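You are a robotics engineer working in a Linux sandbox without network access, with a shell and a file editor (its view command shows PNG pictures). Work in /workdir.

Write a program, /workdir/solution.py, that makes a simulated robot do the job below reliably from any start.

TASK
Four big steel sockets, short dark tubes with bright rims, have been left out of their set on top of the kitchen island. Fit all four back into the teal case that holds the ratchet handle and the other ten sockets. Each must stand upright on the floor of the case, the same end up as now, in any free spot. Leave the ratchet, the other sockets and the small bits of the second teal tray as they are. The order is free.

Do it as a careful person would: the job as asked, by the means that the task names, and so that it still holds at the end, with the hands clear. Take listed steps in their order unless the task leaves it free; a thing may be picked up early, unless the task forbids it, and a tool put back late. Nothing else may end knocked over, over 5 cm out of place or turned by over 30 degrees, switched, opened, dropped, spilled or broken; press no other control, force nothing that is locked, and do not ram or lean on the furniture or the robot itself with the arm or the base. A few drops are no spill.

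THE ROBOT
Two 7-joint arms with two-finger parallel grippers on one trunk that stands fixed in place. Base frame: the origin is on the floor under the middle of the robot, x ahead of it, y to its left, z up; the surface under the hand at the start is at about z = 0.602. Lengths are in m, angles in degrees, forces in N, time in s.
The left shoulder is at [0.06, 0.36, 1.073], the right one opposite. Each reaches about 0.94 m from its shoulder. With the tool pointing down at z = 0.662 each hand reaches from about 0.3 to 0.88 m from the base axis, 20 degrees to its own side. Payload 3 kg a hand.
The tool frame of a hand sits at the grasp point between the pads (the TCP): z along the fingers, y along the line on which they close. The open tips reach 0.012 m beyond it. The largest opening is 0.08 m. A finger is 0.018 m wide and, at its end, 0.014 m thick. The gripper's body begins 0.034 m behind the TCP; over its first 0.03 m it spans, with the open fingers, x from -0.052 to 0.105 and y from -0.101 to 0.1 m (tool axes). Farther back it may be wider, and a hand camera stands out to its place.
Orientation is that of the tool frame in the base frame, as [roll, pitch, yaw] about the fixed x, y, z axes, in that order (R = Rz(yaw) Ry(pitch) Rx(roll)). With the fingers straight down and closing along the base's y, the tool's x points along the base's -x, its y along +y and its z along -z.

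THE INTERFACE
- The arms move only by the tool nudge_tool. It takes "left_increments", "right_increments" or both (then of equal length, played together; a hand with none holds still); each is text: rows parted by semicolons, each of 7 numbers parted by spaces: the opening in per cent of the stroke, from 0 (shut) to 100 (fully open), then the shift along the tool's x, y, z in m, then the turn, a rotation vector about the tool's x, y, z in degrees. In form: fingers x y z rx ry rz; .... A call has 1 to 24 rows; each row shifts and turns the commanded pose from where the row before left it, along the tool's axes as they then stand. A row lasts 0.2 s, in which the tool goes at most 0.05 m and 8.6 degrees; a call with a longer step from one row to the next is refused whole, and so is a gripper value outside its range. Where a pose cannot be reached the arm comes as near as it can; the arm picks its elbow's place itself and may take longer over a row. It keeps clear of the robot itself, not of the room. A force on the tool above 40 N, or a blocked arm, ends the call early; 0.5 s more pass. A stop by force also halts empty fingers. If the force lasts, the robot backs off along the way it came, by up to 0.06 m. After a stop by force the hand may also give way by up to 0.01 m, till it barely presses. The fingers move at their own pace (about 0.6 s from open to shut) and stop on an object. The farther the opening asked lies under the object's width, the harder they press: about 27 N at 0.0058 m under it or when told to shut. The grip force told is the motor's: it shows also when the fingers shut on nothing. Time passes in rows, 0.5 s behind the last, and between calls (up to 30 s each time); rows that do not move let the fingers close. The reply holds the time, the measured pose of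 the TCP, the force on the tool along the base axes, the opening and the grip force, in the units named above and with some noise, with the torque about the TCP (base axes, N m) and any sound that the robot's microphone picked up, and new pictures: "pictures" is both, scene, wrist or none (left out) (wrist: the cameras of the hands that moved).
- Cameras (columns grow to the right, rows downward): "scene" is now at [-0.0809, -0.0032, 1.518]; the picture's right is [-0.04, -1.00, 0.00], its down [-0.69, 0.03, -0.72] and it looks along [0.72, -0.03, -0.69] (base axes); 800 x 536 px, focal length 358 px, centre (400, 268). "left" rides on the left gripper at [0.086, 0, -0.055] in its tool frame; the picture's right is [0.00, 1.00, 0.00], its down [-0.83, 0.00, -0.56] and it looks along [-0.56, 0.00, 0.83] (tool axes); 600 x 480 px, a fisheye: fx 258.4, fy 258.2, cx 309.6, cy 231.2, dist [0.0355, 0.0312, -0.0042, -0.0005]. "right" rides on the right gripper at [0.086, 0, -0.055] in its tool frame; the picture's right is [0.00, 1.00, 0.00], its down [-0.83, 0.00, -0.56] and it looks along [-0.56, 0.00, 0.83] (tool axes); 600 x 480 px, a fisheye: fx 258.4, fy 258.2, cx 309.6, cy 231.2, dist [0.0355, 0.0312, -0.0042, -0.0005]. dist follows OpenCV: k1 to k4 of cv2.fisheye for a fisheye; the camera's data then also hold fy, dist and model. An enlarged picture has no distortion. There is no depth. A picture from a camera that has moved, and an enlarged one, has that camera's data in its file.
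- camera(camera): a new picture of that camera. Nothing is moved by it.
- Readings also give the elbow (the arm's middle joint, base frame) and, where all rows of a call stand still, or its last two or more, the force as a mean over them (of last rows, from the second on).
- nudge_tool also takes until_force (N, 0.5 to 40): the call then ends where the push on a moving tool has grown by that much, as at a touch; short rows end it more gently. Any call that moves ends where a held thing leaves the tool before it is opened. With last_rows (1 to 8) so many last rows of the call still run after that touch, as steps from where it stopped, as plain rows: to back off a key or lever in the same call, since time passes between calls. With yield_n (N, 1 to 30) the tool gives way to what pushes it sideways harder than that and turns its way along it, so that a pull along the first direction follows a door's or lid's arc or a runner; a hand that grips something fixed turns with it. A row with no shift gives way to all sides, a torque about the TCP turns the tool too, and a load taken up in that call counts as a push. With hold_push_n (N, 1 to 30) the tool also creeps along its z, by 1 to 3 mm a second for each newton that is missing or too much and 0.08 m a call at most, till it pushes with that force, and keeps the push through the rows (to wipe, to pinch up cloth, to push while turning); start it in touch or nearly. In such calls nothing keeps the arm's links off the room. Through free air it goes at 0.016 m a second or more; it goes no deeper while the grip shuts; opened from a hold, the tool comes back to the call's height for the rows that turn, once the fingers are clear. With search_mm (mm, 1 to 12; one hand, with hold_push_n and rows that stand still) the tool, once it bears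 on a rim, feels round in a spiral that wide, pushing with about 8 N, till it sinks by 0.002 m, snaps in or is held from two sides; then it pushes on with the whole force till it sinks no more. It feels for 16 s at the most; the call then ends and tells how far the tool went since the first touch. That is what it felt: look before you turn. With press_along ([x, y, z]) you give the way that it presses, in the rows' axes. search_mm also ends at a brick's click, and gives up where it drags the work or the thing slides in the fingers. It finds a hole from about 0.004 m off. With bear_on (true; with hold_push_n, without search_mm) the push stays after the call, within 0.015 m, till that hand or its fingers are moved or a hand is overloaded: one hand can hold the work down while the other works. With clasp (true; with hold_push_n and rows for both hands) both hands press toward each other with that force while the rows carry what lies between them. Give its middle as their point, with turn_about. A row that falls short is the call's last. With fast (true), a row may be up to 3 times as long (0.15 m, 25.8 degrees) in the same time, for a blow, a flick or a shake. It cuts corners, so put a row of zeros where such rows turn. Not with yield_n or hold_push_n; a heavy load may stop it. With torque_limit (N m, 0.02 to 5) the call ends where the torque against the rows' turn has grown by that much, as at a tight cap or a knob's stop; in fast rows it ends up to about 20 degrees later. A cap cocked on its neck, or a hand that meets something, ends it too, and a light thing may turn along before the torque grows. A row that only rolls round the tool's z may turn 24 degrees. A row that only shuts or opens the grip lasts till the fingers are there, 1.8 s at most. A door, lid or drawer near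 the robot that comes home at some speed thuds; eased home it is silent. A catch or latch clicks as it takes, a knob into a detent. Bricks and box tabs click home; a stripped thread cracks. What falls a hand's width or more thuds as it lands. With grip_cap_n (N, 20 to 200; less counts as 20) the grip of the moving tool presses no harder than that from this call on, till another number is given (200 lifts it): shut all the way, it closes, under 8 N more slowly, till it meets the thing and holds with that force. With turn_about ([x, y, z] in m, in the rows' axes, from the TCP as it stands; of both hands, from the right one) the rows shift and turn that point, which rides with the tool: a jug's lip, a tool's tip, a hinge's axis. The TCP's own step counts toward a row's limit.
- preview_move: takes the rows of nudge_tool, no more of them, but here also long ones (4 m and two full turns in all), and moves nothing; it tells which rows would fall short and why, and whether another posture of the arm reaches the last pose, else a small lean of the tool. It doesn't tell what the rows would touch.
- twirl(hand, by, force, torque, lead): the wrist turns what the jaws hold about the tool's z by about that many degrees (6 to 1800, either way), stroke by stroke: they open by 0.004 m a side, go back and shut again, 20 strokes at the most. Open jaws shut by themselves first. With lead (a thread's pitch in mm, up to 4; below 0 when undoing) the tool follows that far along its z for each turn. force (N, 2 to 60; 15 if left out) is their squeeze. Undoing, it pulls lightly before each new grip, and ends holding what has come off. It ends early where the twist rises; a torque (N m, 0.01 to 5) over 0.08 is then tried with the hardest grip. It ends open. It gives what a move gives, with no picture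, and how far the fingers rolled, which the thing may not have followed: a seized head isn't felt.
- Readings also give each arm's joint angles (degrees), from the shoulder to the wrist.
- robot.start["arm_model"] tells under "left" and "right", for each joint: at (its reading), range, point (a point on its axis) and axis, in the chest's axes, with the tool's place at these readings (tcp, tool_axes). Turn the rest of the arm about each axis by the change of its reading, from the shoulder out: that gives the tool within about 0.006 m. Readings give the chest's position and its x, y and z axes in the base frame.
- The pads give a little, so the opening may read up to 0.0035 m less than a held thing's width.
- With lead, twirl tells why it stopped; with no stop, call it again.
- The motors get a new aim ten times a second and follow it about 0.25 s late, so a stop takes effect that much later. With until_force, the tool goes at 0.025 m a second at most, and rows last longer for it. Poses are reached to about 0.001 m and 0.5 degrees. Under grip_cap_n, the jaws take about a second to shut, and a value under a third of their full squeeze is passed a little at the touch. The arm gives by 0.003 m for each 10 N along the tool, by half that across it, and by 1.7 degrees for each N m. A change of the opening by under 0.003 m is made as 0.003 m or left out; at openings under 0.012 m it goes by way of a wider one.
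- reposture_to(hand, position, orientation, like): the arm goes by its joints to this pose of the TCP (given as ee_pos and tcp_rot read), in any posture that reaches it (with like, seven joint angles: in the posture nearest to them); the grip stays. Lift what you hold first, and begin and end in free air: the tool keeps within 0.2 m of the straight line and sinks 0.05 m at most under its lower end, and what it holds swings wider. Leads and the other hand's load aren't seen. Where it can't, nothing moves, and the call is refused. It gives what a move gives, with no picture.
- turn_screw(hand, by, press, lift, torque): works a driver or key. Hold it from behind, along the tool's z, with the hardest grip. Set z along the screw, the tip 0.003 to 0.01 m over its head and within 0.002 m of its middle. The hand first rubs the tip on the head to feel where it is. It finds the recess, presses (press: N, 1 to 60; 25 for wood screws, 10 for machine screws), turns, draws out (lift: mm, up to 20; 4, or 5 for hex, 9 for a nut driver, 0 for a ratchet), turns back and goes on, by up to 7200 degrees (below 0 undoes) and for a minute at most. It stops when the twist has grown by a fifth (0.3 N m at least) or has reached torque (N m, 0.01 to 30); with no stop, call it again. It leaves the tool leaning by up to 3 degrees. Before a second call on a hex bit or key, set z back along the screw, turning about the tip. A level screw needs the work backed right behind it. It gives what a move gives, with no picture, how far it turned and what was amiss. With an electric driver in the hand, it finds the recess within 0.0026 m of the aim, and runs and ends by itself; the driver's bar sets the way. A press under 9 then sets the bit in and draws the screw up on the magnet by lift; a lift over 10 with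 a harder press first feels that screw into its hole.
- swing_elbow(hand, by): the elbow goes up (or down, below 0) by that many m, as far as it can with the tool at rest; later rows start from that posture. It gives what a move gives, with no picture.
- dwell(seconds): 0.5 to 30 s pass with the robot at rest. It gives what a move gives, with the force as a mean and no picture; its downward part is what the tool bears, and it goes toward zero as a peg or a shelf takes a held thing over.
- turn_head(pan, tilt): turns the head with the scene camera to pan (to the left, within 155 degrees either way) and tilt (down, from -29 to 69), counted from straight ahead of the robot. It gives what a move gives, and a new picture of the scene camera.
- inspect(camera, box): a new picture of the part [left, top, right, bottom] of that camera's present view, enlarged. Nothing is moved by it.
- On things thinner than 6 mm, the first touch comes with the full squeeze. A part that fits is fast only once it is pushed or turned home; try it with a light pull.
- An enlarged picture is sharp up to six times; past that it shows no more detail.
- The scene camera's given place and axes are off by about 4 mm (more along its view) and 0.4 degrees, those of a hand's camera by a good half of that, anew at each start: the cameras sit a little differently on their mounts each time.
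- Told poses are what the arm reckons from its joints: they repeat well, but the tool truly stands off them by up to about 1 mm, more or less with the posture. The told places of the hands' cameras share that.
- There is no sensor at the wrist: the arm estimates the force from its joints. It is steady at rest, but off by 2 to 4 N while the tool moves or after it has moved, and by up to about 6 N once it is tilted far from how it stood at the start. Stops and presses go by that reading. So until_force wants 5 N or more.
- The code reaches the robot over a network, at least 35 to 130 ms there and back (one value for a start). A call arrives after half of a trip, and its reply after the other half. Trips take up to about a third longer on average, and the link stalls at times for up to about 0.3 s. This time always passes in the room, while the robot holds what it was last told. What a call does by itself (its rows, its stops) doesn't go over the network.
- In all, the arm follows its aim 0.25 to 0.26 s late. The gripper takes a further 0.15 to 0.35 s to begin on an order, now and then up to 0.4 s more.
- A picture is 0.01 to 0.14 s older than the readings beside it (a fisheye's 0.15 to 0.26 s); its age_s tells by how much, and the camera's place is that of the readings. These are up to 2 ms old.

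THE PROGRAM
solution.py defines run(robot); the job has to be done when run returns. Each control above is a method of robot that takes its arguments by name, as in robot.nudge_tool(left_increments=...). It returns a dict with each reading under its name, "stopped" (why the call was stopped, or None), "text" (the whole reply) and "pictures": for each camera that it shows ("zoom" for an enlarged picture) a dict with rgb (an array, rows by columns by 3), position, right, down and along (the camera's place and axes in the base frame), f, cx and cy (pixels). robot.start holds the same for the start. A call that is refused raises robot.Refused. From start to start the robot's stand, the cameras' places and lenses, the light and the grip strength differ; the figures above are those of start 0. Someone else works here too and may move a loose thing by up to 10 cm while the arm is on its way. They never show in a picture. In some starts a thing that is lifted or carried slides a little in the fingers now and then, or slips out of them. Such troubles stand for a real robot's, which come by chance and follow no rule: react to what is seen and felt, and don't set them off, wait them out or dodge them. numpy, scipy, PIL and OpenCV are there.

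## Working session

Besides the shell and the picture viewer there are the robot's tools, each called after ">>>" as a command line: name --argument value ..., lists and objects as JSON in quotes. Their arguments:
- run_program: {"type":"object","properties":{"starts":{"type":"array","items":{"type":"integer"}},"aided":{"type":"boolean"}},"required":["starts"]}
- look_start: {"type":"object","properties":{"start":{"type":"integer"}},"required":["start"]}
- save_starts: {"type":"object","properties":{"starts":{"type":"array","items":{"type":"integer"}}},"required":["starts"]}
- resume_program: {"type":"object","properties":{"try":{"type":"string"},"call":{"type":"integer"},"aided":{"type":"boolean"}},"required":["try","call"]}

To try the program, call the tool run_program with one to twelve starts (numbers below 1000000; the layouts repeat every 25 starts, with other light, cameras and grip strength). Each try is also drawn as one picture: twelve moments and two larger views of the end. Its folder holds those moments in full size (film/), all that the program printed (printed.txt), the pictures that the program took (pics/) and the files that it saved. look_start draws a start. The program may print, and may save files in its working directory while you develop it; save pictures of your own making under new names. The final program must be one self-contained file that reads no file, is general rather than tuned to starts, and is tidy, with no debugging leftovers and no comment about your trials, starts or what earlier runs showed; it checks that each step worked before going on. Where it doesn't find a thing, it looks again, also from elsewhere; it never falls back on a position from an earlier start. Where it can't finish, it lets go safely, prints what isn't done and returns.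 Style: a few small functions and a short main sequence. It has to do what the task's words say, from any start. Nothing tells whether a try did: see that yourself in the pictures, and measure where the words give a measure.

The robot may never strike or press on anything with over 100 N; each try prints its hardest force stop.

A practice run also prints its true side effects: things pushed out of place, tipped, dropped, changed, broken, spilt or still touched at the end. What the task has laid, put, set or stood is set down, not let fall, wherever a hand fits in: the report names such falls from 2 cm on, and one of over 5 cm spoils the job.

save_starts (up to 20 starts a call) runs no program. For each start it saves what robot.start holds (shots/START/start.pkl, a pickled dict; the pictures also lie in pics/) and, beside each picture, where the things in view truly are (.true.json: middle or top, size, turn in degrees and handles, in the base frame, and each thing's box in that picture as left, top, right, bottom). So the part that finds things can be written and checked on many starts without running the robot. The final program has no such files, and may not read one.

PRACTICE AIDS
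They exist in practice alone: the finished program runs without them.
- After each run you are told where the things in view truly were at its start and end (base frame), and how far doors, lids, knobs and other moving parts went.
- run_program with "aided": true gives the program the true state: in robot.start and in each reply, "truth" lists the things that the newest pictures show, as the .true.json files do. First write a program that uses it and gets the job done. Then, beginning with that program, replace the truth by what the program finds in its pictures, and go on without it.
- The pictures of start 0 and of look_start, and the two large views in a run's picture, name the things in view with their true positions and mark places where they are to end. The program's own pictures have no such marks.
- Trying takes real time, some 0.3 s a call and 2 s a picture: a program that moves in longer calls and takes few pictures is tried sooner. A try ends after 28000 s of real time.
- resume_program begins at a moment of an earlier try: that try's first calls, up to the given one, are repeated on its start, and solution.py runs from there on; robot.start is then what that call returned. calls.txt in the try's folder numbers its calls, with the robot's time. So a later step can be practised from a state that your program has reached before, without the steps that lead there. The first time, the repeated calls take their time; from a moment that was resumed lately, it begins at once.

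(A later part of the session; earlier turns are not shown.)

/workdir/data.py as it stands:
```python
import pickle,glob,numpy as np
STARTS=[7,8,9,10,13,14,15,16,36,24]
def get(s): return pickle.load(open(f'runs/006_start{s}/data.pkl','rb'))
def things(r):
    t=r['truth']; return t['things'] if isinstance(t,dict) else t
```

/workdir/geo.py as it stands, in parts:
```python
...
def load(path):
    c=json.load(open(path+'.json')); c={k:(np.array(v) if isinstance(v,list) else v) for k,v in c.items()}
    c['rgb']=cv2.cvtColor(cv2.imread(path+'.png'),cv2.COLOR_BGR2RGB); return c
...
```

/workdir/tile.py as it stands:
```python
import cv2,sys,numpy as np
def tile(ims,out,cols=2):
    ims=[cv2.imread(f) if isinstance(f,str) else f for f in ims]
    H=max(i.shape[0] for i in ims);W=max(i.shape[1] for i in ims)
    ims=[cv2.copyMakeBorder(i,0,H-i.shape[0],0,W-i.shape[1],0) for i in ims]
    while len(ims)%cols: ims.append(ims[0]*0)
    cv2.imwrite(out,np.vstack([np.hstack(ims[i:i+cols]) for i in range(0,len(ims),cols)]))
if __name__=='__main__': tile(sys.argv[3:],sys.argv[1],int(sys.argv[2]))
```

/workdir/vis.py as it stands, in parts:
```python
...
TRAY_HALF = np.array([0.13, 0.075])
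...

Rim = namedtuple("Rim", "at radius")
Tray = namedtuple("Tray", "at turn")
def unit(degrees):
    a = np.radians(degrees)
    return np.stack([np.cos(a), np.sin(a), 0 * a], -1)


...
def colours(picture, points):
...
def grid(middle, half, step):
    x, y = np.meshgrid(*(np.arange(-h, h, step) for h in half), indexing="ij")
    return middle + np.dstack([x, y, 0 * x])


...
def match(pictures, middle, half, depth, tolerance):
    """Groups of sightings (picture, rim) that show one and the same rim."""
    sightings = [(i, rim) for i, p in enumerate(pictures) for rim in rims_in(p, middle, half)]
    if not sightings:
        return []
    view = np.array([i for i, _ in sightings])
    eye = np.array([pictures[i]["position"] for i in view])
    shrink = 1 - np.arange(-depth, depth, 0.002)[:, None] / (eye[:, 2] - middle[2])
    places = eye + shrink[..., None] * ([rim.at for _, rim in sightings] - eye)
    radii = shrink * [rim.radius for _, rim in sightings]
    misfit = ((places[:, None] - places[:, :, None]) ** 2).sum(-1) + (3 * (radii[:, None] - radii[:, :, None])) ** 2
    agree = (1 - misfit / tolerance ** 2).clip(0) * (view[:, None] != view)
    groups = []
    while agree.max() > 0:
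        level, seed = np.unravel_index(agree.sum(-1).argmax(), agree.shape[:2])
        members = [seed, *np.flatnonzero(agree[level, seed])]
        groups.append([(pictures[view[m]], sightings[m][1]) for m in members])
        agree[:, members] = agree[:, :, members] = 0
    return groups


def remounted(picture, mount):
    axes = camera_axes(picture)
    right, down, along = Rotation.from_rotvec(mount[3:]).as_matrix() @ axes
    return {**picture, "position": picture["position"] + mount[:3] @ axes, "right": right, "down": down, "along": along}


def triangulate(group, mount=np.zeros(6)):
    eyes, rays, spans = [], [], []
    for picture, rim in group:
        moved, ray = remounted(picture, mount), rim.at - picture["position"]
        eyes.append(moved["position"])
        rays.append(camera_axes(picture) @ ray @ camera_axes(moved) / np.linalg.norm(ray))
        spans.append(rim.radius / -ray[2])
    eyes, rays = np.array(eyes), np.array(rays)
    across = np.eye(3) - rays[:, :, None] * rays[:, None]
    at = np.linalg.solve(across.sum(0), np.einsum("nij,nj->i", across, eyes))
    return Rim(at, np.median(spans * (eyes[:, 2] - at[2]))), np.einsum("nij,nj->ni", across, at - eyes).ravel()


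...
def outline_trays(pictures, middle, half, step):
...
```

View /workdir/a.png

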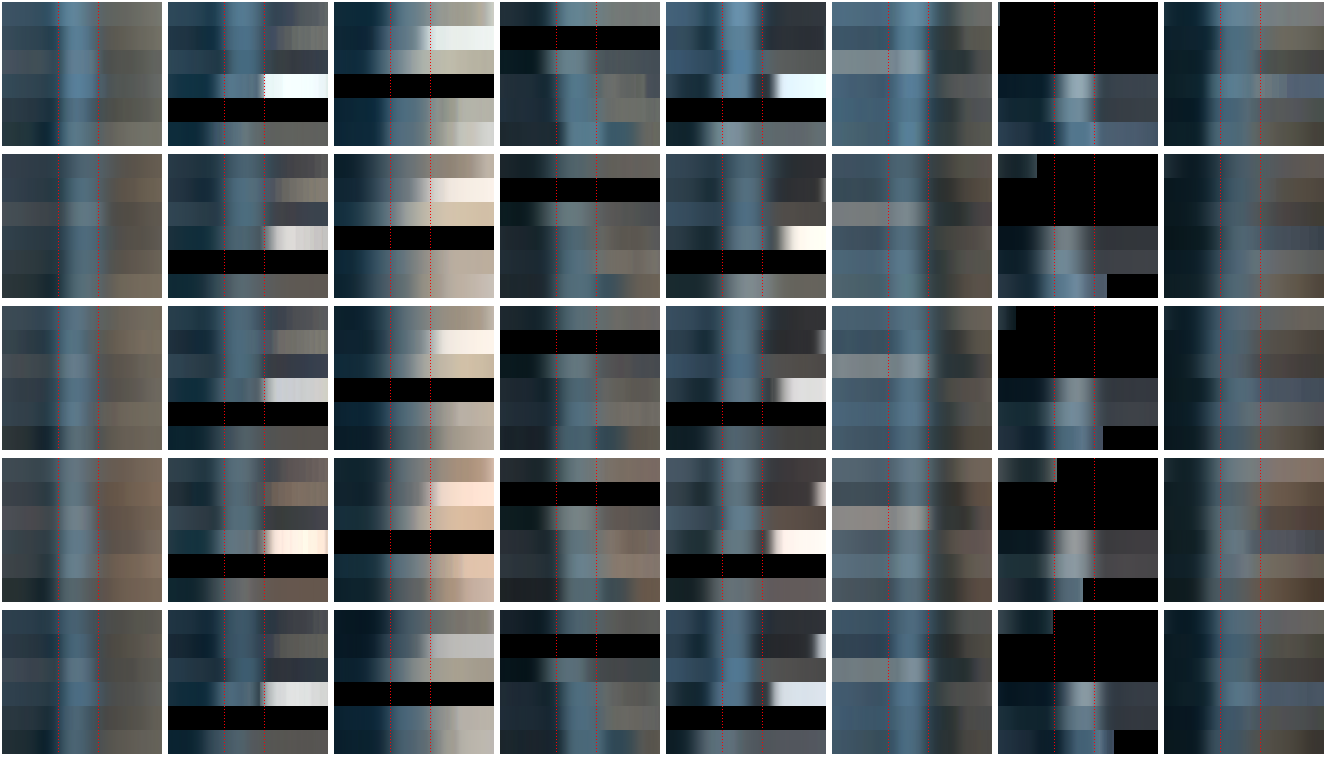

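```bash
cd /workdir && cat > t6.py <<'E'
from data import *
from vis import *
import pickle,warnings,time
warnings.simplefilter('ignore')
np.set_printoptions(suppress=True,linewidth=170,precision=1)
def wall_points(tray, inset):
    a, b = TRAY_HALF - inset
    corners = np.array([[a, b], [-a, b], [-a, -b], [a, -b], [a, b]]) @ unit(tray.turn + np.array([0, 90]))
    return tray.at + np.linspace(corners[:-1], corners[1:], 130).reshape(-1, 3)
def fit_tray(pictures, tray, w, sg,step=0.001):
    points = grid(tray.at, [0.17, 0.17], step)
    blue = np.nanmean([colours(p, points) @ [-w, 0.5, 0.5] for p in pictures], 0)
    ridge = -ndimage.gaussian_laplace(np.nan_to_num(blue), sg)
    def moved(by): return Tray(tray.at + [by[0] * step, by[1] * step, 0], tray.turn + by[2] / 2)
    def cost(by): return -ndimage.map_coordinates(ridge, (wall_points(moved(by), 0.0025) - points[0, 0]).T[:2] / step, order=1).mean()
    x=optimize.brute(cost, [(-8, 8)] * 3, 9)
    return moved(x),-cost(x)
M=pickle.load(open('mounts.pkl','rb'))
R={}
for s in STARTS:
  D=get(s)
  c=np.array([t for t in things(D['v1']) if t['name'].startswith('inside')][0]['top'])
  allp=[remounted(D[f'v{k}']['pictures']['left'],M[s]) for k in range(6)]
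  for name,pics in (('all',allp),('last3',allp[3:]),('134',[allp[i] for i in (1,3,4)])):
    trays,sc=outline_trays(pics,np.array([c[0]+.02,c[1]+.1,0.938]),[0.25,0.35],0.003)
    for w,sg in ((0.6,1.5),(0.3,1.5),(1,1.5),(0.6,2)):
      out=[]
      for t in sorted(trays[:2],key=lambda t:t.at[1]):
        t,q=fit_tray(pics,t,w,sg);tc=np.array(c) if t.at[1]<0.03 else np.array(c)+[0.045,0.235,0]
        out+=[*((t.at-tc)[:2]*1e3),t.turn,q]
      R.setdefault((name,w,sg),[]).append(out+list(np.array(sc)*100))
for k,v in R.items(): print(k,np.mean(v,0),np.std(v,0))
E
time python t6.py
```

```text
Traceback (most recent call last):
  File "/workdir/t6.py", line 29, in <module>
    t,q=fit_tray(pics,t,w,sg);tc=np.array(c) if t.at[1]<0.03 else np.array(c)+[0.045,0.235,0]
        ~~~~~~~~^^^^^^^^^^^^^
  File "/workdir/t6.py", line 16, in fit_tray
    x=optimize.brute(cost, [(-8, 8)] * 3, 9)
TypeError: fit_tray.<locals>.cost() takes 1 positional argument but 2 were given

real	0m1.101s
user	0m1.149s
sys	0m0.136s
```

```bash
cd /workdir && sed -i 's/\* 3, 9)/* 3, Ns=9)/' t6.py && time python t6.py
```

```text
('all', 0.6, 1.5) [  0.1  -0.  101.9   2.2  -0.3  -1.1 174.    2.5  53.2  42.8] [0.4 0.3 0.1 0.2 0.7 0.4 0.1 0.3 0.7 0.7]
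('all', 0.3, 1.5) [  0.1  -0.  101.9   2.6  -0.3  -1.  174.    3.5  53.2  42.8] [0.4 0.3 0.1 0.3 0.7 0.4 0.1 0.4 0.7 0.7]
('all', 1, 1.5) [ -0.    0.  102.    1.6  -0.1  -1.6 174.    1.2  53.2  42.8] [0.4 0.4 0.1 0.1 0.6 0.4 0.1 0.2 0.7 0.7]
('all', 0.6, 2) [  0.1  -0.1 101.9   1.5  -0.3  -1.1 174.    1.8  53.2  42.8] [0.4 0.4 0.1 0.1 0.7 0.4 0.1 0.2 0.7 0.7]
('last3', 0.6, 1.5) [  0.1   0.  101.9   2.   -0.2  -0.9 174.    2.1  47.8  43.5] [0.4 0.4 0.1 0.2 0.8 0.3 0.1 0.2 0.8 1.1]
('last3', 0.3, 1.5) [  0.    0.  101.7   2.3  -0.4  -0.7 173.9   2.9  47.8  43.5] [0.4 0.4 0.1 0.3 0.9 0.3 0.1 0.2 0.8 1.1]
('last3', 1, 1.5) [  0.3   0.1 102.    1.6   0.3  -1.5 174.    1.1  47.8  43.5] [0.4 0.4 0.1 0.1 0.8 0.4 0.1 0.1 0.8 1.1]
('last3', 0.6, 2) [  0.1  -0.  101.8   1.4  -0.2  -1.  174.    1.5  47.8  43.5] [0.4 0.4 0.1 0.1 0.8 0.3 0.1 0.1 0.8 1.1]
('134', 0.6, 1.5) [  0.2   0.1 101.9   2.3  -0.1  -1.  174.    2.5  39.   37.7] [0.4 0.4 0.1 0.2 0.7 0.4 0.2 0.3 0.4 0.6]
('134', 0.3, 1.5) [  0.3   0.1 101.8   2.6  -0.2  -0.8 174.    3.5  39.   37.7] [0.4 0.3 0.1 0.3 0.8 0.3 0.1 0.4 0.4 0.6]
('134', 1, 1.5) [  0.    0.1 102.    1.9   0.1  -1.5 173.9   1.3  39.   37.7] [0.4 0.4 0.1 0.2 0.6 0.3 0.1 0.2 0.4 0.6]
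('134', 0.6, 2) [  0.2   0.  101.9   1.6  -0.1  -1.  174.    1.8  39.   37.7] [0.4 0.4 0.1 0.1 0.7 0.3 0.1 0.2 0.4 0.6]
real	0m36.738s
user	0m36.930s
sys	0m1.012s
```

```bash
cd /workdir && cat > t1.py <<'E'
from data import *
from vis import *
import time
for s in STARTS:
    D=get(s);t0=time.time();res=[]
    p=D['scene']['pictures']['scene']
    c=[t for t in things(D['v1']) if t['name'].startswith('inside')][0]['top']
    for z in np.arange(0.6,1.11,0.02):
        tr,sc=outline_trays([p],np.array([0.55,0,z]),[0.45,0.7],0.006)
        sc=np.array(sc)/(p['position'][2]-z)
        res.append((sum(sc[:2]),z,np.round(sc,2),(np.mean([t.at for t in tr[:2]],0)-c-[0.0225,0.1175,0.016]).round(3)))
    res.sort(key=lambda r:-r[0])
    far=[r for r in res if abs(r[1]-0.94)>0.07][0]
    print(s,round(res[0][1],2),res[0][2:],'| far',round(far[1],2),far[2],round(time.time()-t0,1))
E
python t1.py
```

```text
7 0.96 (array([1.04, 1.  , 0.44]), array([-0.017,  0.004,  0.022])) | far 1.02 [0.85 0.61 0.39] 3.3
8 0.96 (array([1.14, 0.88, 0.45]), array([-0.017,  0.003,  0.022])) | far 1.1 [0.71 0.61 0.57] 3.3
9 0.94 (array([1.05, 0.8 , 0.3 ]), array([-0.019, -0.   ,  0.002])) | far 1.1 [0.62 0.54 0.46] 3.4
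10 0.96 (array([1.05, 1.02, 0.43]), array([-0.029,  0.001,  0.022])) | far 1.08 [0.67 0.66 0.46] 3.2
13 0.96 (array([1.08, 1.01, 0.49]), array([-0.029,  0.001,  0.022])) | far 1.08 [0.69 0.69 0.46] 3.2
14 0.96 (array([1.09, 0.79, 0.41]), array([-0.023, -0.   ,  0.022])) | far 1.02 [0.77 0.44 0.37] 3.3
15 0.96 (array([1.05, 0.94, 0.49]), array([-0.02 ,  0.004,  0.022])) | far 1.02 [0.76 0.61 0.36] 3.3
16 0.96 (array([1.12, 0.9 , 0.45]), array([-0.017, -0.   ,  0.022])) | far 1.1 [0.72 0.62 0.62] 3.4
36 0.96 (array([1.08, 0.92, 0.37]), array([-0.026,  0.008,  0.022])) | far 1.02 [0.94 0.37 0.36] 3.3
24 0.96 (array([1.09, 0.79, 0.41]), array([-0.023,  0.003,  0.022])) | far 1.02 [0.76 0.53 0.46] 3.4
```

```bash
cd /workdir && python - <<'E'
from data import *
import cv2
from tile import tile
ims=[get(s)['scene']['pictures']['scene']['rgb'][...,::-1] for s in (7,36)]
ims+=[cv2.imread(f'runs/004_start0/pics/{k}_left.png') for k in ('017','027','038','042')]
tile(ims,'a.png',2)
E
```

```text
(no output)
```

View /workdir/a.png

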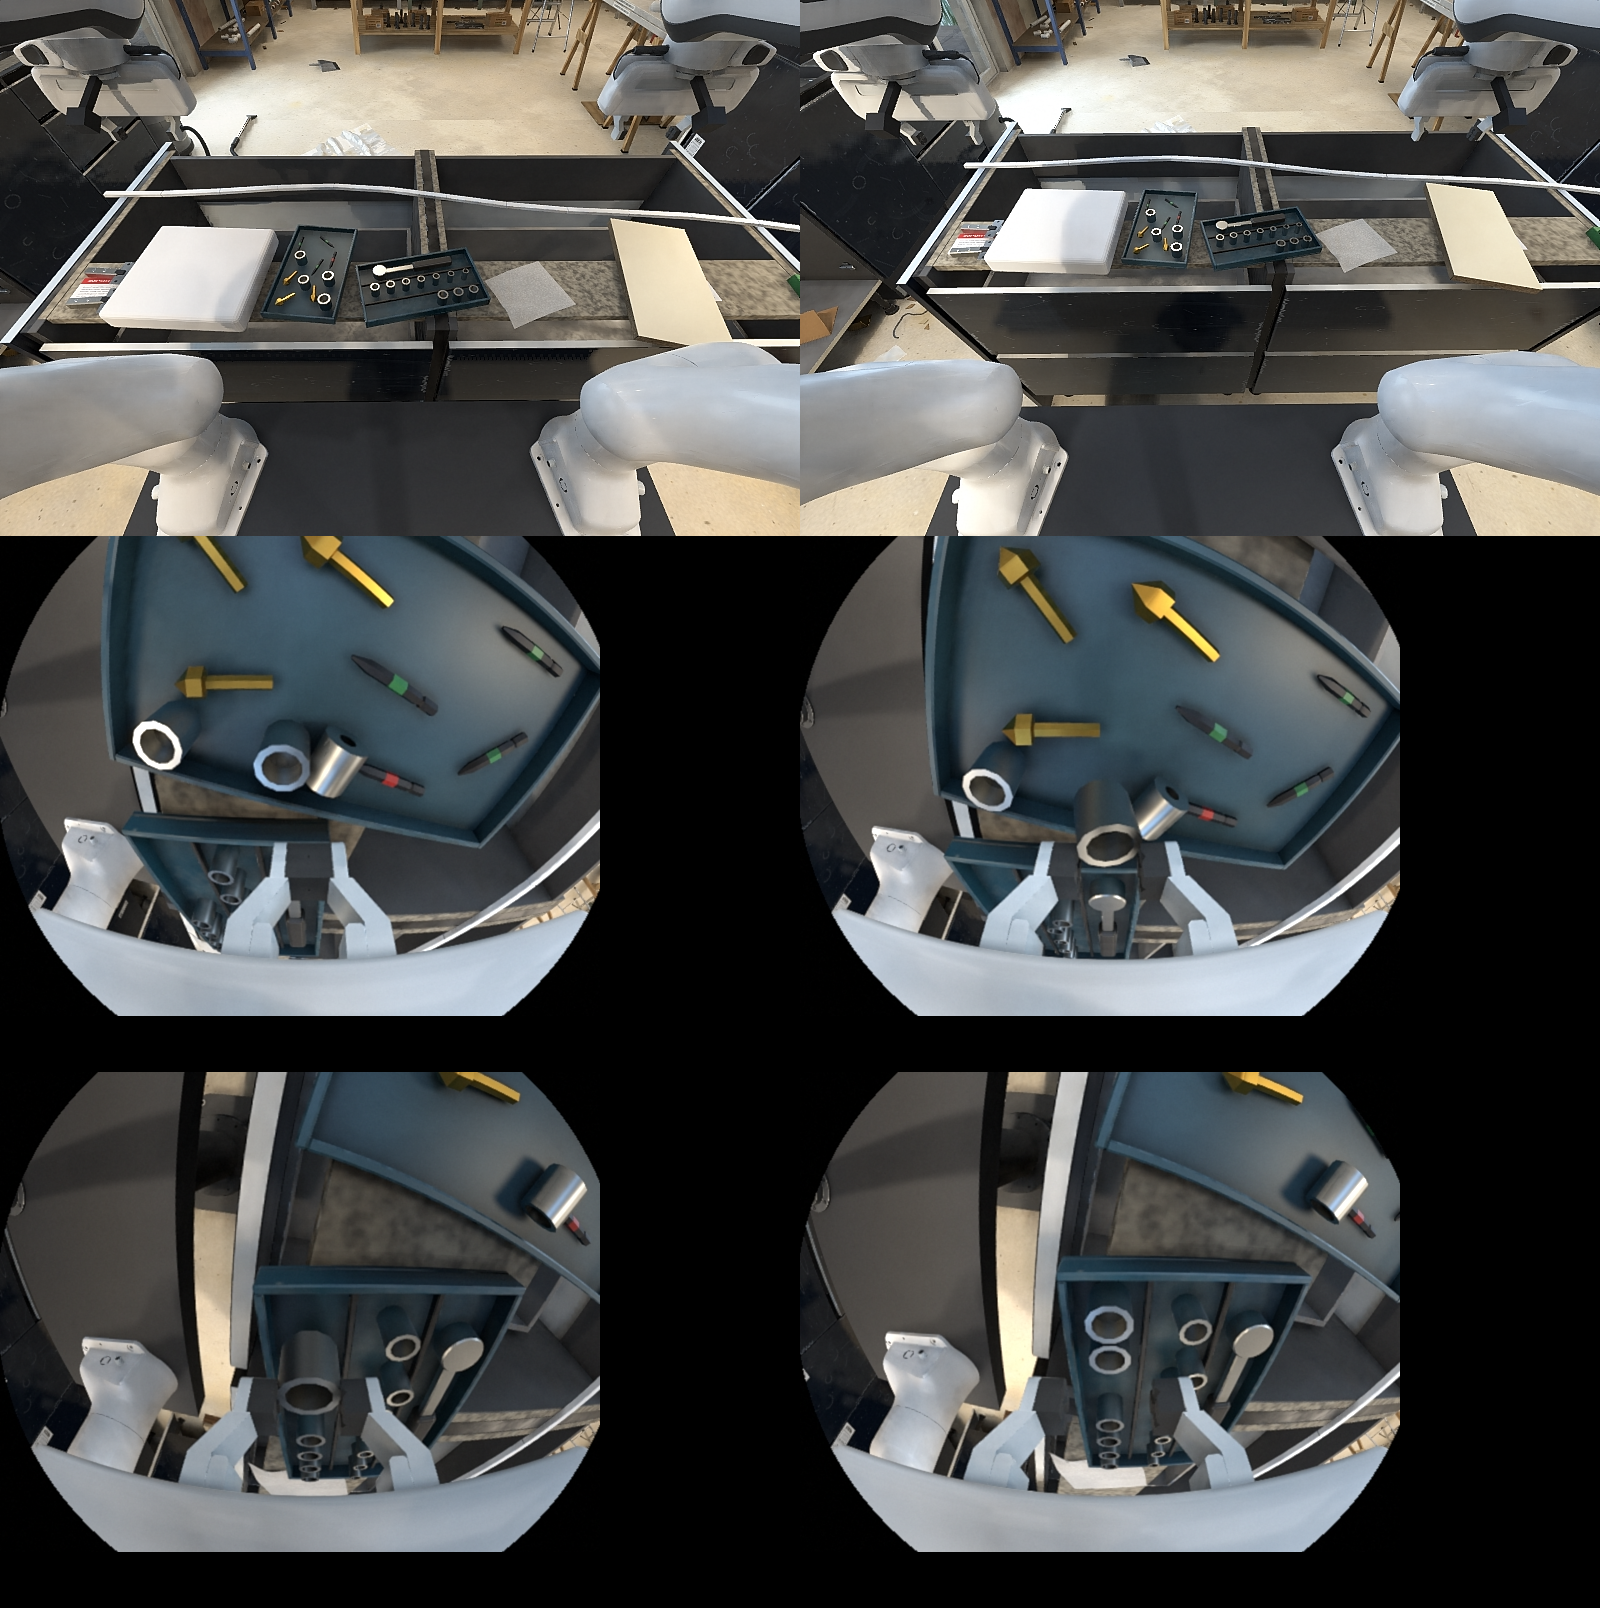

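```bash
cd /workdir && cp solution.py collect_aided.py && cat > solution.py <<'E'
"""Puts the four big sockets back into the socket set case.

Each round surveys both trays with the left hand's camera and then makes one move. A socket is
carried in a deep grip and set down with the fingers along the free lane of the case. To leave
room for the next one, it is then taken by its top, across the lane, and closed up to the row.
"""
from collections import namedtuple

import cv2
import numpy as np
from scipy import ndimage, optimize
from scipy.spatial.transform import Rotation

SOCKETS_OUT, SOCKET_HEIGHT, BIG_RADIUS = 4, 0.026, 0.0105
TRAY_HALF, WALL_HEIGHT, WALL_THICK = np.array([0.13, 0.075]), 0.017, 0.005
STROKE, FINGER_WIDTH, FINGER_THICK, TIP_LENGTH = 0.08, 0.018, 0.014, 0.012
GRIP_DEPTH, LEAST_DEPTH, FINGER_PLAY = 0.0165, 0.005, 0.0035
HOVER, CLEARANCE, ROW_GAP = 0.047, 0.01, 0.003
UP = np.array([0.0, 0.0, 1.0])

Rim = namedtuple("Rim", "at radius")
Tray = namedtuple("Tray", "at turn")  # at: middle, at the height of the walls' tops
Scene = namedtuple("Scene", "case tray rims obstacles")


class Setback(Exception):
    """A step did not work out."""


# Geometry

def unit(degrees):
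    angle = np.radians(degrees)
    return np.stack([np.cos(angle), np.sin(angle), 0 * angle], -1)


def axes_at(turn):
    return unit(turn + np.array([0, 90]))


def attitude(yaw, pitch):
    """Fingers down; a positive pitch raises the camera's side."""
    return Rotation.from_euler("ZY", [yaw, pitch + 180], degrees=True)


def grid(middle, half, step):
    x, y = np.meshgrid(*(np.arange(-h, h + step / 2, step) for h in half), indexing="ij")
    return middle + np.dstack([x, y, 0 * x])


def local(tray, points):
    return (points - tray.at) @ axes_at(tray.turn).T


def outside(tray, points):
    return (abs(local(tray, points)) - TRAY_HALF).max(-1)


def wall_points(tray, inset):
    corners = np.array([[1, 1], [-1, 1], [-1, -1], [1, -1], [1, 1]]) * (TRAY_HALF - inset) @ axes_at(tray.turn)
    return tray.at + np.linspace(corners[:-1], corners[1:], 130).reshape(-1, 3)


def rim_points(rim):
    return rim.at + rim.radius * unit(np.arange(0, 360, 10))


# Pictures

def camera_axes(picture):
    return np.array([picture["right"], picture["down"], picture["along"]])


def remounted(picture, mount):
    """The picture with its camera shifted and turned by a correction given in the camera's axes."""
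    axes = camera_axes(picture)
    right, down, along = Rotation.from_rotvec(mount[3:]).as_matrix() @ axes
    return {**picture, "position": picture["position"] + mount[:3] @ axes, "right": right, "down": down, "along": along}


def colours(picture, points):
    """What the picture shows at a 2D array of points; NaN beyond its edge and where the fingers may be."""
    x, y, z = np.moveaxis((points - picture["position"]) @ camera_axes(picture).T, -1, 0)
    scale, seen = 1 / np.maximum(z, 1e-3), z > 0
    if "dist" in picture:
        off_axis = np.hypot(x, y) + 1e-9
        angle = np.arctan2(off_axis, z)
        scale = angle * np.polyval([*picture["dist"][::-1], 1], angle ** 2) / off_axis
        seen = (angle < 1.08) & (y < 0.23 * z)
    column = picture["f"] * x * scale + picture["cx"] - 0.5
    row = picture.get("fy", picture["f"]) * y * scale + picture["cy"] - 0.5
    rgb = cv2.remap(np.float32(picture["rgb"]), np.float32(column), np.float32(row), cv2.INTER_LINEAR,
                    borderValue=(np.nan,) * 3)
    rgb[~seen] = np.nan
    return rgb


def mean_seen(layers):
    return np.nansum(layers, 0) / np.isfinite(layers).sum(0).clip(1)


def tealness(rgb):
    return np.log(rgb + 8) @ np.float32([-1, 0.5, 0.5])


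def inflow(image, faint):
    """Summed over a shape, this tells how well the image falls off all round the shape's outline."""
    slopes = np.nan_to_num(np.gradient(cv2.GaussianBlur(image, (0, 0), 1)))
    slopes /= np.sqrt((slopes ** 2).sum(0) + faint ** 2)
    return -np.gradient(slopes[0], axis=0) - np.gradient(slopes[1], axis=1)


def peaks(score, least, apart):
    found = np.argwhere((score == ndimage.maximum_filter(score, apart)) & (score > least))
    return sorted(map(tuple, found), key=lambda cell: -score[cell])


# Finding upright sockets

def fit_rim(picture, at, radius):
    """Fits a level circle to a bright rim's outer edge; None if it is no rim of an open tube."""
    spokes, offsets = unit(np.arange(0, 360, 7.5)), np.linspace(-0.002, 0.002, 21)
    model = np.c_[spokes[:, :2], np.ones(len(spokes))]
    for _ in range(3):
        red = colours(picture, at + (radius + offsets)[:, None, None] * spokes)[..., 0]
        fall = np.nan_to_num(-ndimage.gaussian_filter1d(red, 2, axis=0, order=1, mode="nearest")).clip(0)
        edge = np.average(np.broadcast_to(offsets[:, None], fall.shape), 0, fall ** 4 + 1e-9)
        clear = weight = fall.max(0) > 0.15 * np.median(fall.max(0))
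        for _ in range(6):
            fit = np.linalg.lstsq(model * weight[:, None], edge * weight, rcond=None)[0]
            weight = clear / np.hypot(1, (model @ fit - edge) / 0.0004)
        at, radius = at + [*fit[:2], 0], radius + fit[2]
    red = np.nan_to_num(colours(picture, at + radius * np.array([0.88, 0.6, 0.45])[:, None, None] * spokes)[..., 0])
    hollow = np.percentile(red[1:], 15) < 0.85 * np.median(red[0])
    return Rim(at, radius) if hollow and np.mean(weight > 0.5) > 0.7 else None


def rims_in(picture, middle, half, step=0.0007):
    """The rims in one picture, as they would lie in the level plane through middle."""
    points = grid(middle, [half, half], step)
    flow = inflow(np.log(colours(picture, points)[..., 0] + 8), 0.06)
    radii, distance = np.arange(0.0055, 0.017, 0.0005), np.hypot(*np.mgrid[-25:26, -25:26])
    scores = np.array([cv2.filter2D(flow, -1, (r / step + 0.5 - distance).clip(0, 1)) * step / (2 * np.pi * r) for r in radii])
    fits = [fit_rim(picture, points[c], radii[scores[:, c[0], c[1]].argmax()]) for c in peaks(scores.max(0), 0.7, 25)]
    return [rim for rim in fits if rim]


def match(pictures, middle):
    """Groups of sightings (picture, rim) that show one and the same rim."""
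    sightings = [(picture, rim) for picture in pictures for rim in rims_in(picture, middle, 0.3)]
    if not sightings:
        return []
    eyes = np.array([picture["position"] for picture, _ in sightings])
    shrink = 1 - np.arange(-0.05, 0.05, 0.002)[:, None] / (eyes[:, 2] - middle[2])
    places = eyes + shrink[..., None] * ([rim.at for _, rim in sightings] - eyes)
    radii = shrink * [rim.radius for _, rim in sightings]
    misfit = ((places[:, None] - places[:, :, None]) ** 2).sum(-1) + (3 * (radii[:, None] - radii[:, :, None])) ** 2
    agree = (1 - misfit / 0.012 ** 2).clip(0) * (eyes[:, None] != eyes).any(-1)
    groups = []
    while agree.max() > 0:
        level, seed = np.unravel_index(agree.sum(-1).argmax(), agree.shape[:2])
        members = [seed, *np.flatnonzero(agree[level, seed])]
        groups.append([sightings[m] for m in members])
        agree[:, members] = agree[:, :, members] = 0
    return groups


def triangulate(group, mount):
    """The rim that a group of sightings shows, and by how much their rays miss it."""
    eyes, rays, spans = [], [], []
    for picture, rim in group:
        moved, ray = remounted(picture, mount), rim.at - picture["position"]
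        eyes.append(moved["position"])
        rays.append(camera_axes(picture) @ ray @ camera_axes(moved) / np.linalg.norm(ray))
        spans.append(rim.radius / -ray[2])
    eyes, rays = np.array(eyes), np.array(rays)
    across = np.eye(3) - rays[:, :, None] * rays[:, None]
    at = np.linalg.solve(across.sum(0), np.einsum("nij,nj->i", across, eyes))
    return Rim(at, np.median(spans * (eyes[:, 2] - at[2]))), np.einsum("nij,nj->ni", across, at - eyes).ravel()


def calibrate(groups):
    """The correction of the camera's mount that makes the rays of each group meet."""
    def misfit(mount):
        misses = [triangulate(group, mount)[1] / 0.0005 for group in groups if len(group) > 2]
        return np.concatenate([*misses, mount / np.repeat([0.004, 0.006], 3)])
    return optimize.least_squares(misfit, np.zeros(6), loss="soft_l1", x_scale=0.001).x


# Finding the trays

def outline_trays(pictures, middle, half, step):
    """The two best teal outlines of a tray's size in the level plane through middle, and their scores."""
    points, around, turns = grid(middle, half, step), grid(0, [0.156, 0.156], step), np.arange(0, 180, 3)
    flow = np.mean([inflow(tealness(colours(picture, points)), 0.1) for picture in pictures], 0)
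    shapes = [(0.5 - outside(Tray(0, turn), around) / step).clip(0, 1) for turn in turns]
    scores = np.array([cv2.filter2D(flow, -1, shape, borderType=cv2.BORDER_CONSTANT) for shape in shapes])
    best = scores.max(0) * step / (4 * TRAY_HALF.sum())
    cells = peaks(best, -1, int(0.2 / step))[:2]
    return [Tray(points[c], turns[scores[:, c[0], c[1]].argmax()]) for c in cells], np.array([best[c] for c in cells])


def fit_tray(pictures, tray, step=0.001):
    """Fits a roughly known tray to the light line that the tops of its walls make."""
    points = grid(tray.at, [0.17, 0.17], step)
    ridge = -ndimage.gaussian_laplace(mean_seen([colours(p, points) @ [-0.6, 0.5, 0.5] for p in pictures]), 1.5)

    def moved(by):
        return Tray(tray.at + [by[0] * step, by[1] * step, 0], tray.turn + by[2] / 2)

    def cost(by):
        cells = (wall_points(moved(by), WALL_THICK / 2) - points[0, 0]).T[:2] / step
        return -ndimage.map_coordinates(ridge, cells, order=1).mean()
    return moved(optimize.brute(cost, [(-8, 8)] * 3, Ns=9))


def brass_bits(pictures, tray):
    """Points on top of the yellow bits in a tray, the only ones that stand as high as its walls."""
    points = grid(tray.at - 0.007 * UP, [0.15, 0.15], 0.0015)
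    teal = np.fmax.reduce([tealness(colours(picture, points)) for picture in pictures])
    return points[(teal < -0.35) & (outside(tray, points) < 0)] + 0.008 * UP


def locate_trays(robot):
    """Roughly where the two trays are, from the head camera; their size tells their height."""
    for pan, tilt in (0, 50), (15, 60), (-15, 60), (0, 35):
        picture, found = robot.turn_head(pan=pan, tilt=tilt)["pictures"]["scene"], []
        for height in np.arange(0.6, 1.11, 0.02):
            trays, scores = outline_trays([picture], np.array([0.55, 0, height]), [0.45, 0.7], 0.006)
            found.append((scores.sum() / (picture["position"][2] - height), trays))
        score, trays = max(found, key=lambda entry: entry[0])
        if score > 1.4:
            return trays
    raise Setback("the two teal trays are not in sight")


def survey(hand, trays, thorough):
    """Looks at both trays from several sides; a thorough survey also calibrates the camera."""
    foci = sorted((tray.at + (SOCKET_HEIGHT - WALL_HEIGHT) * UP for tray in trays), key=lambda at: -at[1])
    middle = np.mean(foci, 0)
    views = [(middle, 0, 20, 0.3), (middle, 0, -10, 0.16), (middle, -180, 20, 0.18), (middle, -180, -10, 0.16)] * thorough
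    views += [(foci[0], -90, -10, 0.17), (foci[0], -90, 30, 0.17), (foci[1], -90, 30, 0.19), (foci[1], -90, -10, 0.19)]
    pictures = [hand.view(*view) for view in views]
    groups = match(pictures, middle)
    if len(groups) < 2 * SOCKETS_OUT:
        raise Setback("the socket set is not in sight")
    correction = calibrate(groups) if thorough else np.zeros(6)
    hand.mount = hand.mount + correction
    pictures = [remounted(picture, correction) for picture in pictures]
    rims = [triangulate(group, correction)[0] for group in groups]
    middle[2] = np.median([rim.at[2] for rim in rims]) - SOCKET_HEIGHT + WALL_HEIGHT
    trays = [fit_tray(pictures, tray) for tray in outline_trays(pictures, middle, [0.3, 0.35], 0.003)[0]]
    tray, case = sorted(trays, key=lambda tray: sum(outside(tray, rim.at) < 0 for rim in rims))
    case = case._replace(turn=case.turn + 180 * (local(case, tray.at)[0] < 0))
    walls = [wall_points(tray, inset) for tray in trays for inset in (0, WALL_THICK)]
    return Scene(case, tray, rims, np.vstack([*walls, brass_bits(pictures, tray)]))


# Moving

class Hand:
    """An arm whose pose is the tool's place, yaw and pitch."""

    def __init__(self, robot, side):
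        self.robot, self.side, self.reply = robot, side, robot.start
        self.opening, self.mount, self.felt = STROKE, np.zeros(6), []

    def read(self, name):
        return np.array(self.reply[f"{self.side}_{name}"])

    def play(self, steps, **options):
        rows = [" ".join(f"{value:.5f}" for value in [100 * self.opening / STROKE, *step]) for step in steps]
        for first in range(0, len(rows), 24):
            self.reply = self.robot.nudge_tool(**{f"{self.side}_increments": ";".join(rows[first:first + 24])}, **options)
            if self.reply["stopped"]:
                break

    def move(self, at, yaw, pitch=0, pace=0.04, **options):
        """Goes in a straight line; tells whether the tool got there without a stop."""
        turn = Rotation.from_euler("xyz", self.read("tcp_rot"), degrees=True)
        angles = (turn * attitude(0, 0).inv()).as_euler("ZYX", degrees=True)[:2]
        angles[0] = (angles[0] - 90) % 360 - 270
        shift, swing = at - self.read("ee_pos"), [yaw, pitch] - angles
        count = int(max(np.linalg.norm(shift) / pace, np.linalg.norm(swing) / 7)) + 1
        turns = [turn] + [attitude(*(angles + swing * (i + 1) / count)) for i in range(count)]
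        self.play([[*a.inv().apply(shift / count), *(a.inv() * b).as_rotvec(degrees=True)]
                   for a, b in zip(turns, turns[1:])], **options)
        return not self.reply["stopped"] and np.linalg.norm(at - self.read("ee_pos")) < 0.003

    def grip(self, opening):
        self.opening = opening
        self.play([np.zeros(6)])

    def picture(self):
        self.play([np.zeros(6)], pictures="wrist")
        return remounted(self.reply["pictures"][self.side], self.mount)

    def view(self, focus, yaw, pitch, distance):
        """A picture with the focus at that distance beyond the fingers, where they do not hide it."""
        self.move(focus - attitude(yaw, pitch).apply([0.07 - 0.29 * distance, 0, distance]), yaw, pitch)
        return self.picture()


def obstacles_for(scene, *spared):
    return np.vstack([scene.obstacles, *(rim_points(rim) for rim in scene.rims if not any(rim is s for s in spared))])


def plan_grip(obstacles, socket, yaws):
    """The yaw that leaves the fingers most room round a socket, and how low their tips may go."""
    def lowest(yaw, margin):
        reach = np.array([FINGER_WIDTH / 2, socket.radius + FINGER_PLAY + FINGER_THICK]) + margin
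        under = (abs((obstacles - socket.at) @ axes_at(yaw).T) < reach).all(1)
        return max(socket.at[2] - GRIP_DEPTH, obstacles[under, 2].max(initial=0) + 0.0015)
    yaw = min(yaws, key=lambda yaw: sum(lowest(yaw, margin) for margin in (0.001, 0.002, 0.004, 0.007)))
    return yaw, lowest(yaw, 0.001)


def take(hand, obstacles, socket, yaws):
    """Grips an upright socket, after a last look at it; returns the yaw of the grip."""
    yaw, tips = plan_grip(np.vstack([obstacles, *hand.felt]), socket, yaws)
    if tips > socket.at[2] - LEAST_DEPTH:
        hand.felt.clear()
        raise Setback("the fingers have no room round the socket")
    hand.opening = 2 * (socket.radius + FINGER_PLAY)
    if not hand.move(socket.at + HOVER * UP, yaw):
        raise Setback("the hand did not get over the socket")
    seen = [rim.at for rim in rims_in(hand.picture(), socket.at, 0.03) if np.linalg.norm(rim.at - socket.at) < 0.004]
    if not seen:
        raise Setback("the socket is no longer where it was")
    at = (seen[0] + socket.at) / 2
    hand.move(at + (TIP_LENGTH + 0.006) * UP, yaw)
    if not hand.move([*at[:2], tips + TIP_LENGTH], yaw, until_force=6):
        touch = hand.read("ee_pos")
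        if touch[2] - TIP_LENGTH > tips + 0.002:
            hand.felt.append(touch - TIP_LENGTH * UP + np.outer([-1, 1], unit(yaw + 90)) * (hand.opening + FINGER_THICK) / 2)
            raise Setback("a finger met something beside the socket")
        hand.move(touch + 0.001 * UP, yaw)
    hand.grip(0)
    if abs(hand.read("width") - 2 * socket.radius) > 0.004:
        raise Setback("the grip missed the socket")
    return yaw


def carry(hand, socket, height, goal, yaw):
    """Carries the held socket with the tool at that height and lowers it till it touches; tells whether it stands."""
    goal = np.array(goal)
    for at in hand.read("ee_pos"), goal:
        hand.move([*at[:2], height], yaw if at is goal else hand.yaw(), pace=0.015)
        if hand.read("width") < socket.radius:
            raise Setback("the socket slipped out of the fingers")
    hand.move(goal - 0.004 * UP, yaw, until_force=5)
    return hand.read("ee_pos")[2] < goal[2] + CLEARANCE


def relocate(hand, scene, socket, spot, yaws, yaw):
    """Stands a socket with its rim at spot; where something is in the way there, it is put back."""
    obstacles = obstacles_for(scene, socket)
    first_yaw = take(hand, obstacles, socket, yaws)
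    start = hand.read("ee_pos")
    path = np.linspace(socket.at, spot, 60)
    under = np.linalg.norm((obstacles[:, None] - path)[..., :2], axis=-1).min(1) < socket.radius + 0.001
    rim_height = max(obstacles[under, 2].max(initial=0) + CLEARANCE + SOCKET_HEIGHT, path[:, 2].max() + 0.003)
    height = start[2] + rim_height - socket.at[2]
    if not carry(hand, socket, height, start + spot - socket.at, yaw):
        carry(hand, socket, height, start, first_yaw)
    hand.grip(2 * socket.radius + 0.004)


def withdraw(hand, scene):
    """Opens the fingers a little if they are shut and lifts them straight out."""
    if not hand.opening:
        hand.grip(hand.read("width") + 0.005)
    hand.move([*hand.read("ee_pos")[:2], scene.case.at[2] + 0.07], hand.yaw(), pace=0.02)


# Deciding

def big_sockets(scene, first):
    """The rims of the sockets that were not in the case at the first look."""
    kept = np.array([local(first.case, rim.at) for rim in first.rims if outside(first.case, rim.at) < 0])
    new = [rim for rim in scene.rims if np.linalg.norm(kept - local(scene.case, rim.at), axis=1).min() > 0.006]
    return [rim for rim in new if rim.radius > BIG_RADIUS]


def free_lane(scene, sockets):
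    """The longest stretch in line with a row of the set that only these sockets stand on: start, end, offset."""
    points = obstacles_for(scene, *sockets)
    along, across = local(scene.case, points[outside(scene.case, points) < 0]).T
    stretches = []
    for offset in (local(scene.case, rim.at)[1] for rim in scene.rims
                   if outside(scene.case, rim.at) < 0 and not any(rim is s for s in sockets)):
        stops = np.sort(along[abs(across - offset) < 0.014])
        stretches += [(start, end, offset) for start, end in zip(stops, stops[1:])]
    return max(stretches, key=lambda stretch: stretch[1] - stretch[0])


def next_move(scene, sockets):
    """Arguments for relocate, or None once all of these sockets stand in the lane."""
    case = scene.case
    start, end, offset = free_lane(scene, sockets)
    origin = case.at + (SOCKET_HEIGHT - WALL_HEIGHT) * UP + offset * unit(case.turn + 90)
    crosswise, lengthwise = (case.turn + 20) % 180 - 200, (case.turn + 110) % 180 - 200
    row = [s for s in sockets if outside(case, s.at) < 0 and abs(local(case, s.at)[1] - offset) < 0.022]
    out = [s for s in sockets if not any(s is r for r in row)]
    for socket in sorted(row, key=lambda s: local(case, s.at)[0]):
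        along, across = local(case, socket.at)
        askew = abs(across - offset) > 0.0045 or abs(socket.at[2] - origin[2]) > 0.0025
        if askew or (out and along - socket.radius > start + 2 * ROW_GAP):
            return socket, origin + (start + ROW_GAP + socket.radius) * unit(case.turn), [crosswise], crosswise
        start = along + socket.radius
    if out:
        spot = origin + (start + end) / 2 * unit(case.turn)
        yaws = sorted(range(-200, -20, 5), key=lambda yaw: abs(yaw - lengthwise))
        return min(out, key=lambda s: np.linalg.norm(s.at - spot)), spot, yaws, lengthwise


def run(robot):
    hand, other = Hand(robot, "left"), Hand(robot, "right")
    other.move([0.45, -0.42, 1.22], 0)
    hand.move([0.45, 0.42, 1.22], 0)
    scene = first = survey(hand, locate_trays(robot), True)
    for _ in range(20):
        sockets = big_sockets(scene, first)
        move = next_move(scene, sockets)
        print(round(hand.reply["time_s"]), len(scene.rims), [np.round(np.r_[local(scene.case, s.at), s.at[2] - scene.case.at[2] - 0.009, s.radius] * 1e3, 1).tolist() for s in sockets])
        if not move:
            break
        try:
            relocate(hand, scene, *move)
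        except Setback as setback:
            print(setback)
        withdraw(hand, scene)
        scene = survey(hand, scene[:2], False)
E
python - <<'E'
import re
s=open('/workdir/solution.py').read()
s=s.replace('''    def play(self, steps''','''    def turn(self):
        return Rotation.from_euler("xyz", self.read("tcp_rot"), degrees=True)

    def angles(self):
        yaw, pitch, _ = (self.turn() * attitude(0, 0).inv()).as_euler("ZYX", degrees=True)
        return np.array([(yaw - 90) % 360 - 270, pitch])

    def play(self, steps''')
s=s.replace('''        turn = Rotation.from_euler("xyz", self.read("tcp_rot"), degrees=True)
        angles = (turn * attitude(0, 0).inv()).as_euler("ZYX", degrees=True)[:2]
        angles[0] = (angles[0] - 90) % 360 - 270
''','''        angles = self.angles()
''').replace("turns = [turn] + [","turns = [self.turn()] + [").replace("hand.yaw()","hand.angles()[0]")
open('/workdir/solution.py','w').write(s)
E
cat > t7.py <<'E'
import pickle,glob,numpy as np,solution as S
from data import *
class R:
    def __init__(s,p): s.p=p
    def turn_head(s,**k): return {'pictures':{'scene':s.p}}
for f in sorted(glob.glob('shots/*/start.pkl'),key=lambda f:int(f.split('/')[1]))[:25]:
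    st=pickle.load(open(f,'rb'));p=st['pictures']['scene'];found=[]
    for h in np.arange(0.6,1.11,0.02):
        tr,sc=S.outline_trays([p],np.array([0.55,0,h]),[0.45,0.7],0.006);found.append((sc.sum()/(p['position'][2]-h),h))
    b=max(found);far=max(x for x in found if abs(x[1]-0.95)>0.045)
    print(f.split('/')[1],np.round(b,2),np.round(far,2),end=' | ')
E
python t7.py
```

```text
0 [2.07 0.96] [1.65 1.  ] | 1 [2.03 0.96] [1.66 1.  ] | 2 [1.95 0.96] [1.45 1.  ] | 3 [1.96 0.96] [1.66 1.  ] | 4 [2.02 0.96] [1.65 1.  ] | 5 [2.07 0.96] [1.58 1.  ] | 6 [2.15 0.96] [1.64 1.  ] | 7 [2.05 0.96] [1.69 1.  ] | 8 [2.06 0.96] [1.57 1.  ] | 9 [1.93 0.96] [1.28 1.1 ] | 10 [2.   0.96] [1.51 1.  ] | 11 [2.01 0.96] [1.54 1.  ] | 12 [1.97 0.96] [1.34 1.  ] | 13 [2.07 0.96] [1.56 1.  ] | 14 [1.95 0.96] [1.54 1.  ] | 15 [2.14 0.96] [1.62 1.  ] | 16 [2.04 0.96] [1.54 1.  ] | 17 [1.92 0.98] [1.62 1.  ] | 18 [2.04 0.96] [1.6 1. ] | 19 [1.87 0.96] [1.37 1.  ] | 20 [2.15 0.96] [1.67 1.  ] | 21 [2.11 0.94] [1.42 1.  ] | 22 [1.96 0.96] [1.36 1.  ] | 23 [2.24 0.96] [1.66 1.  ] | 24 [1.8  0.96] [1.45 1.  ] | 
```

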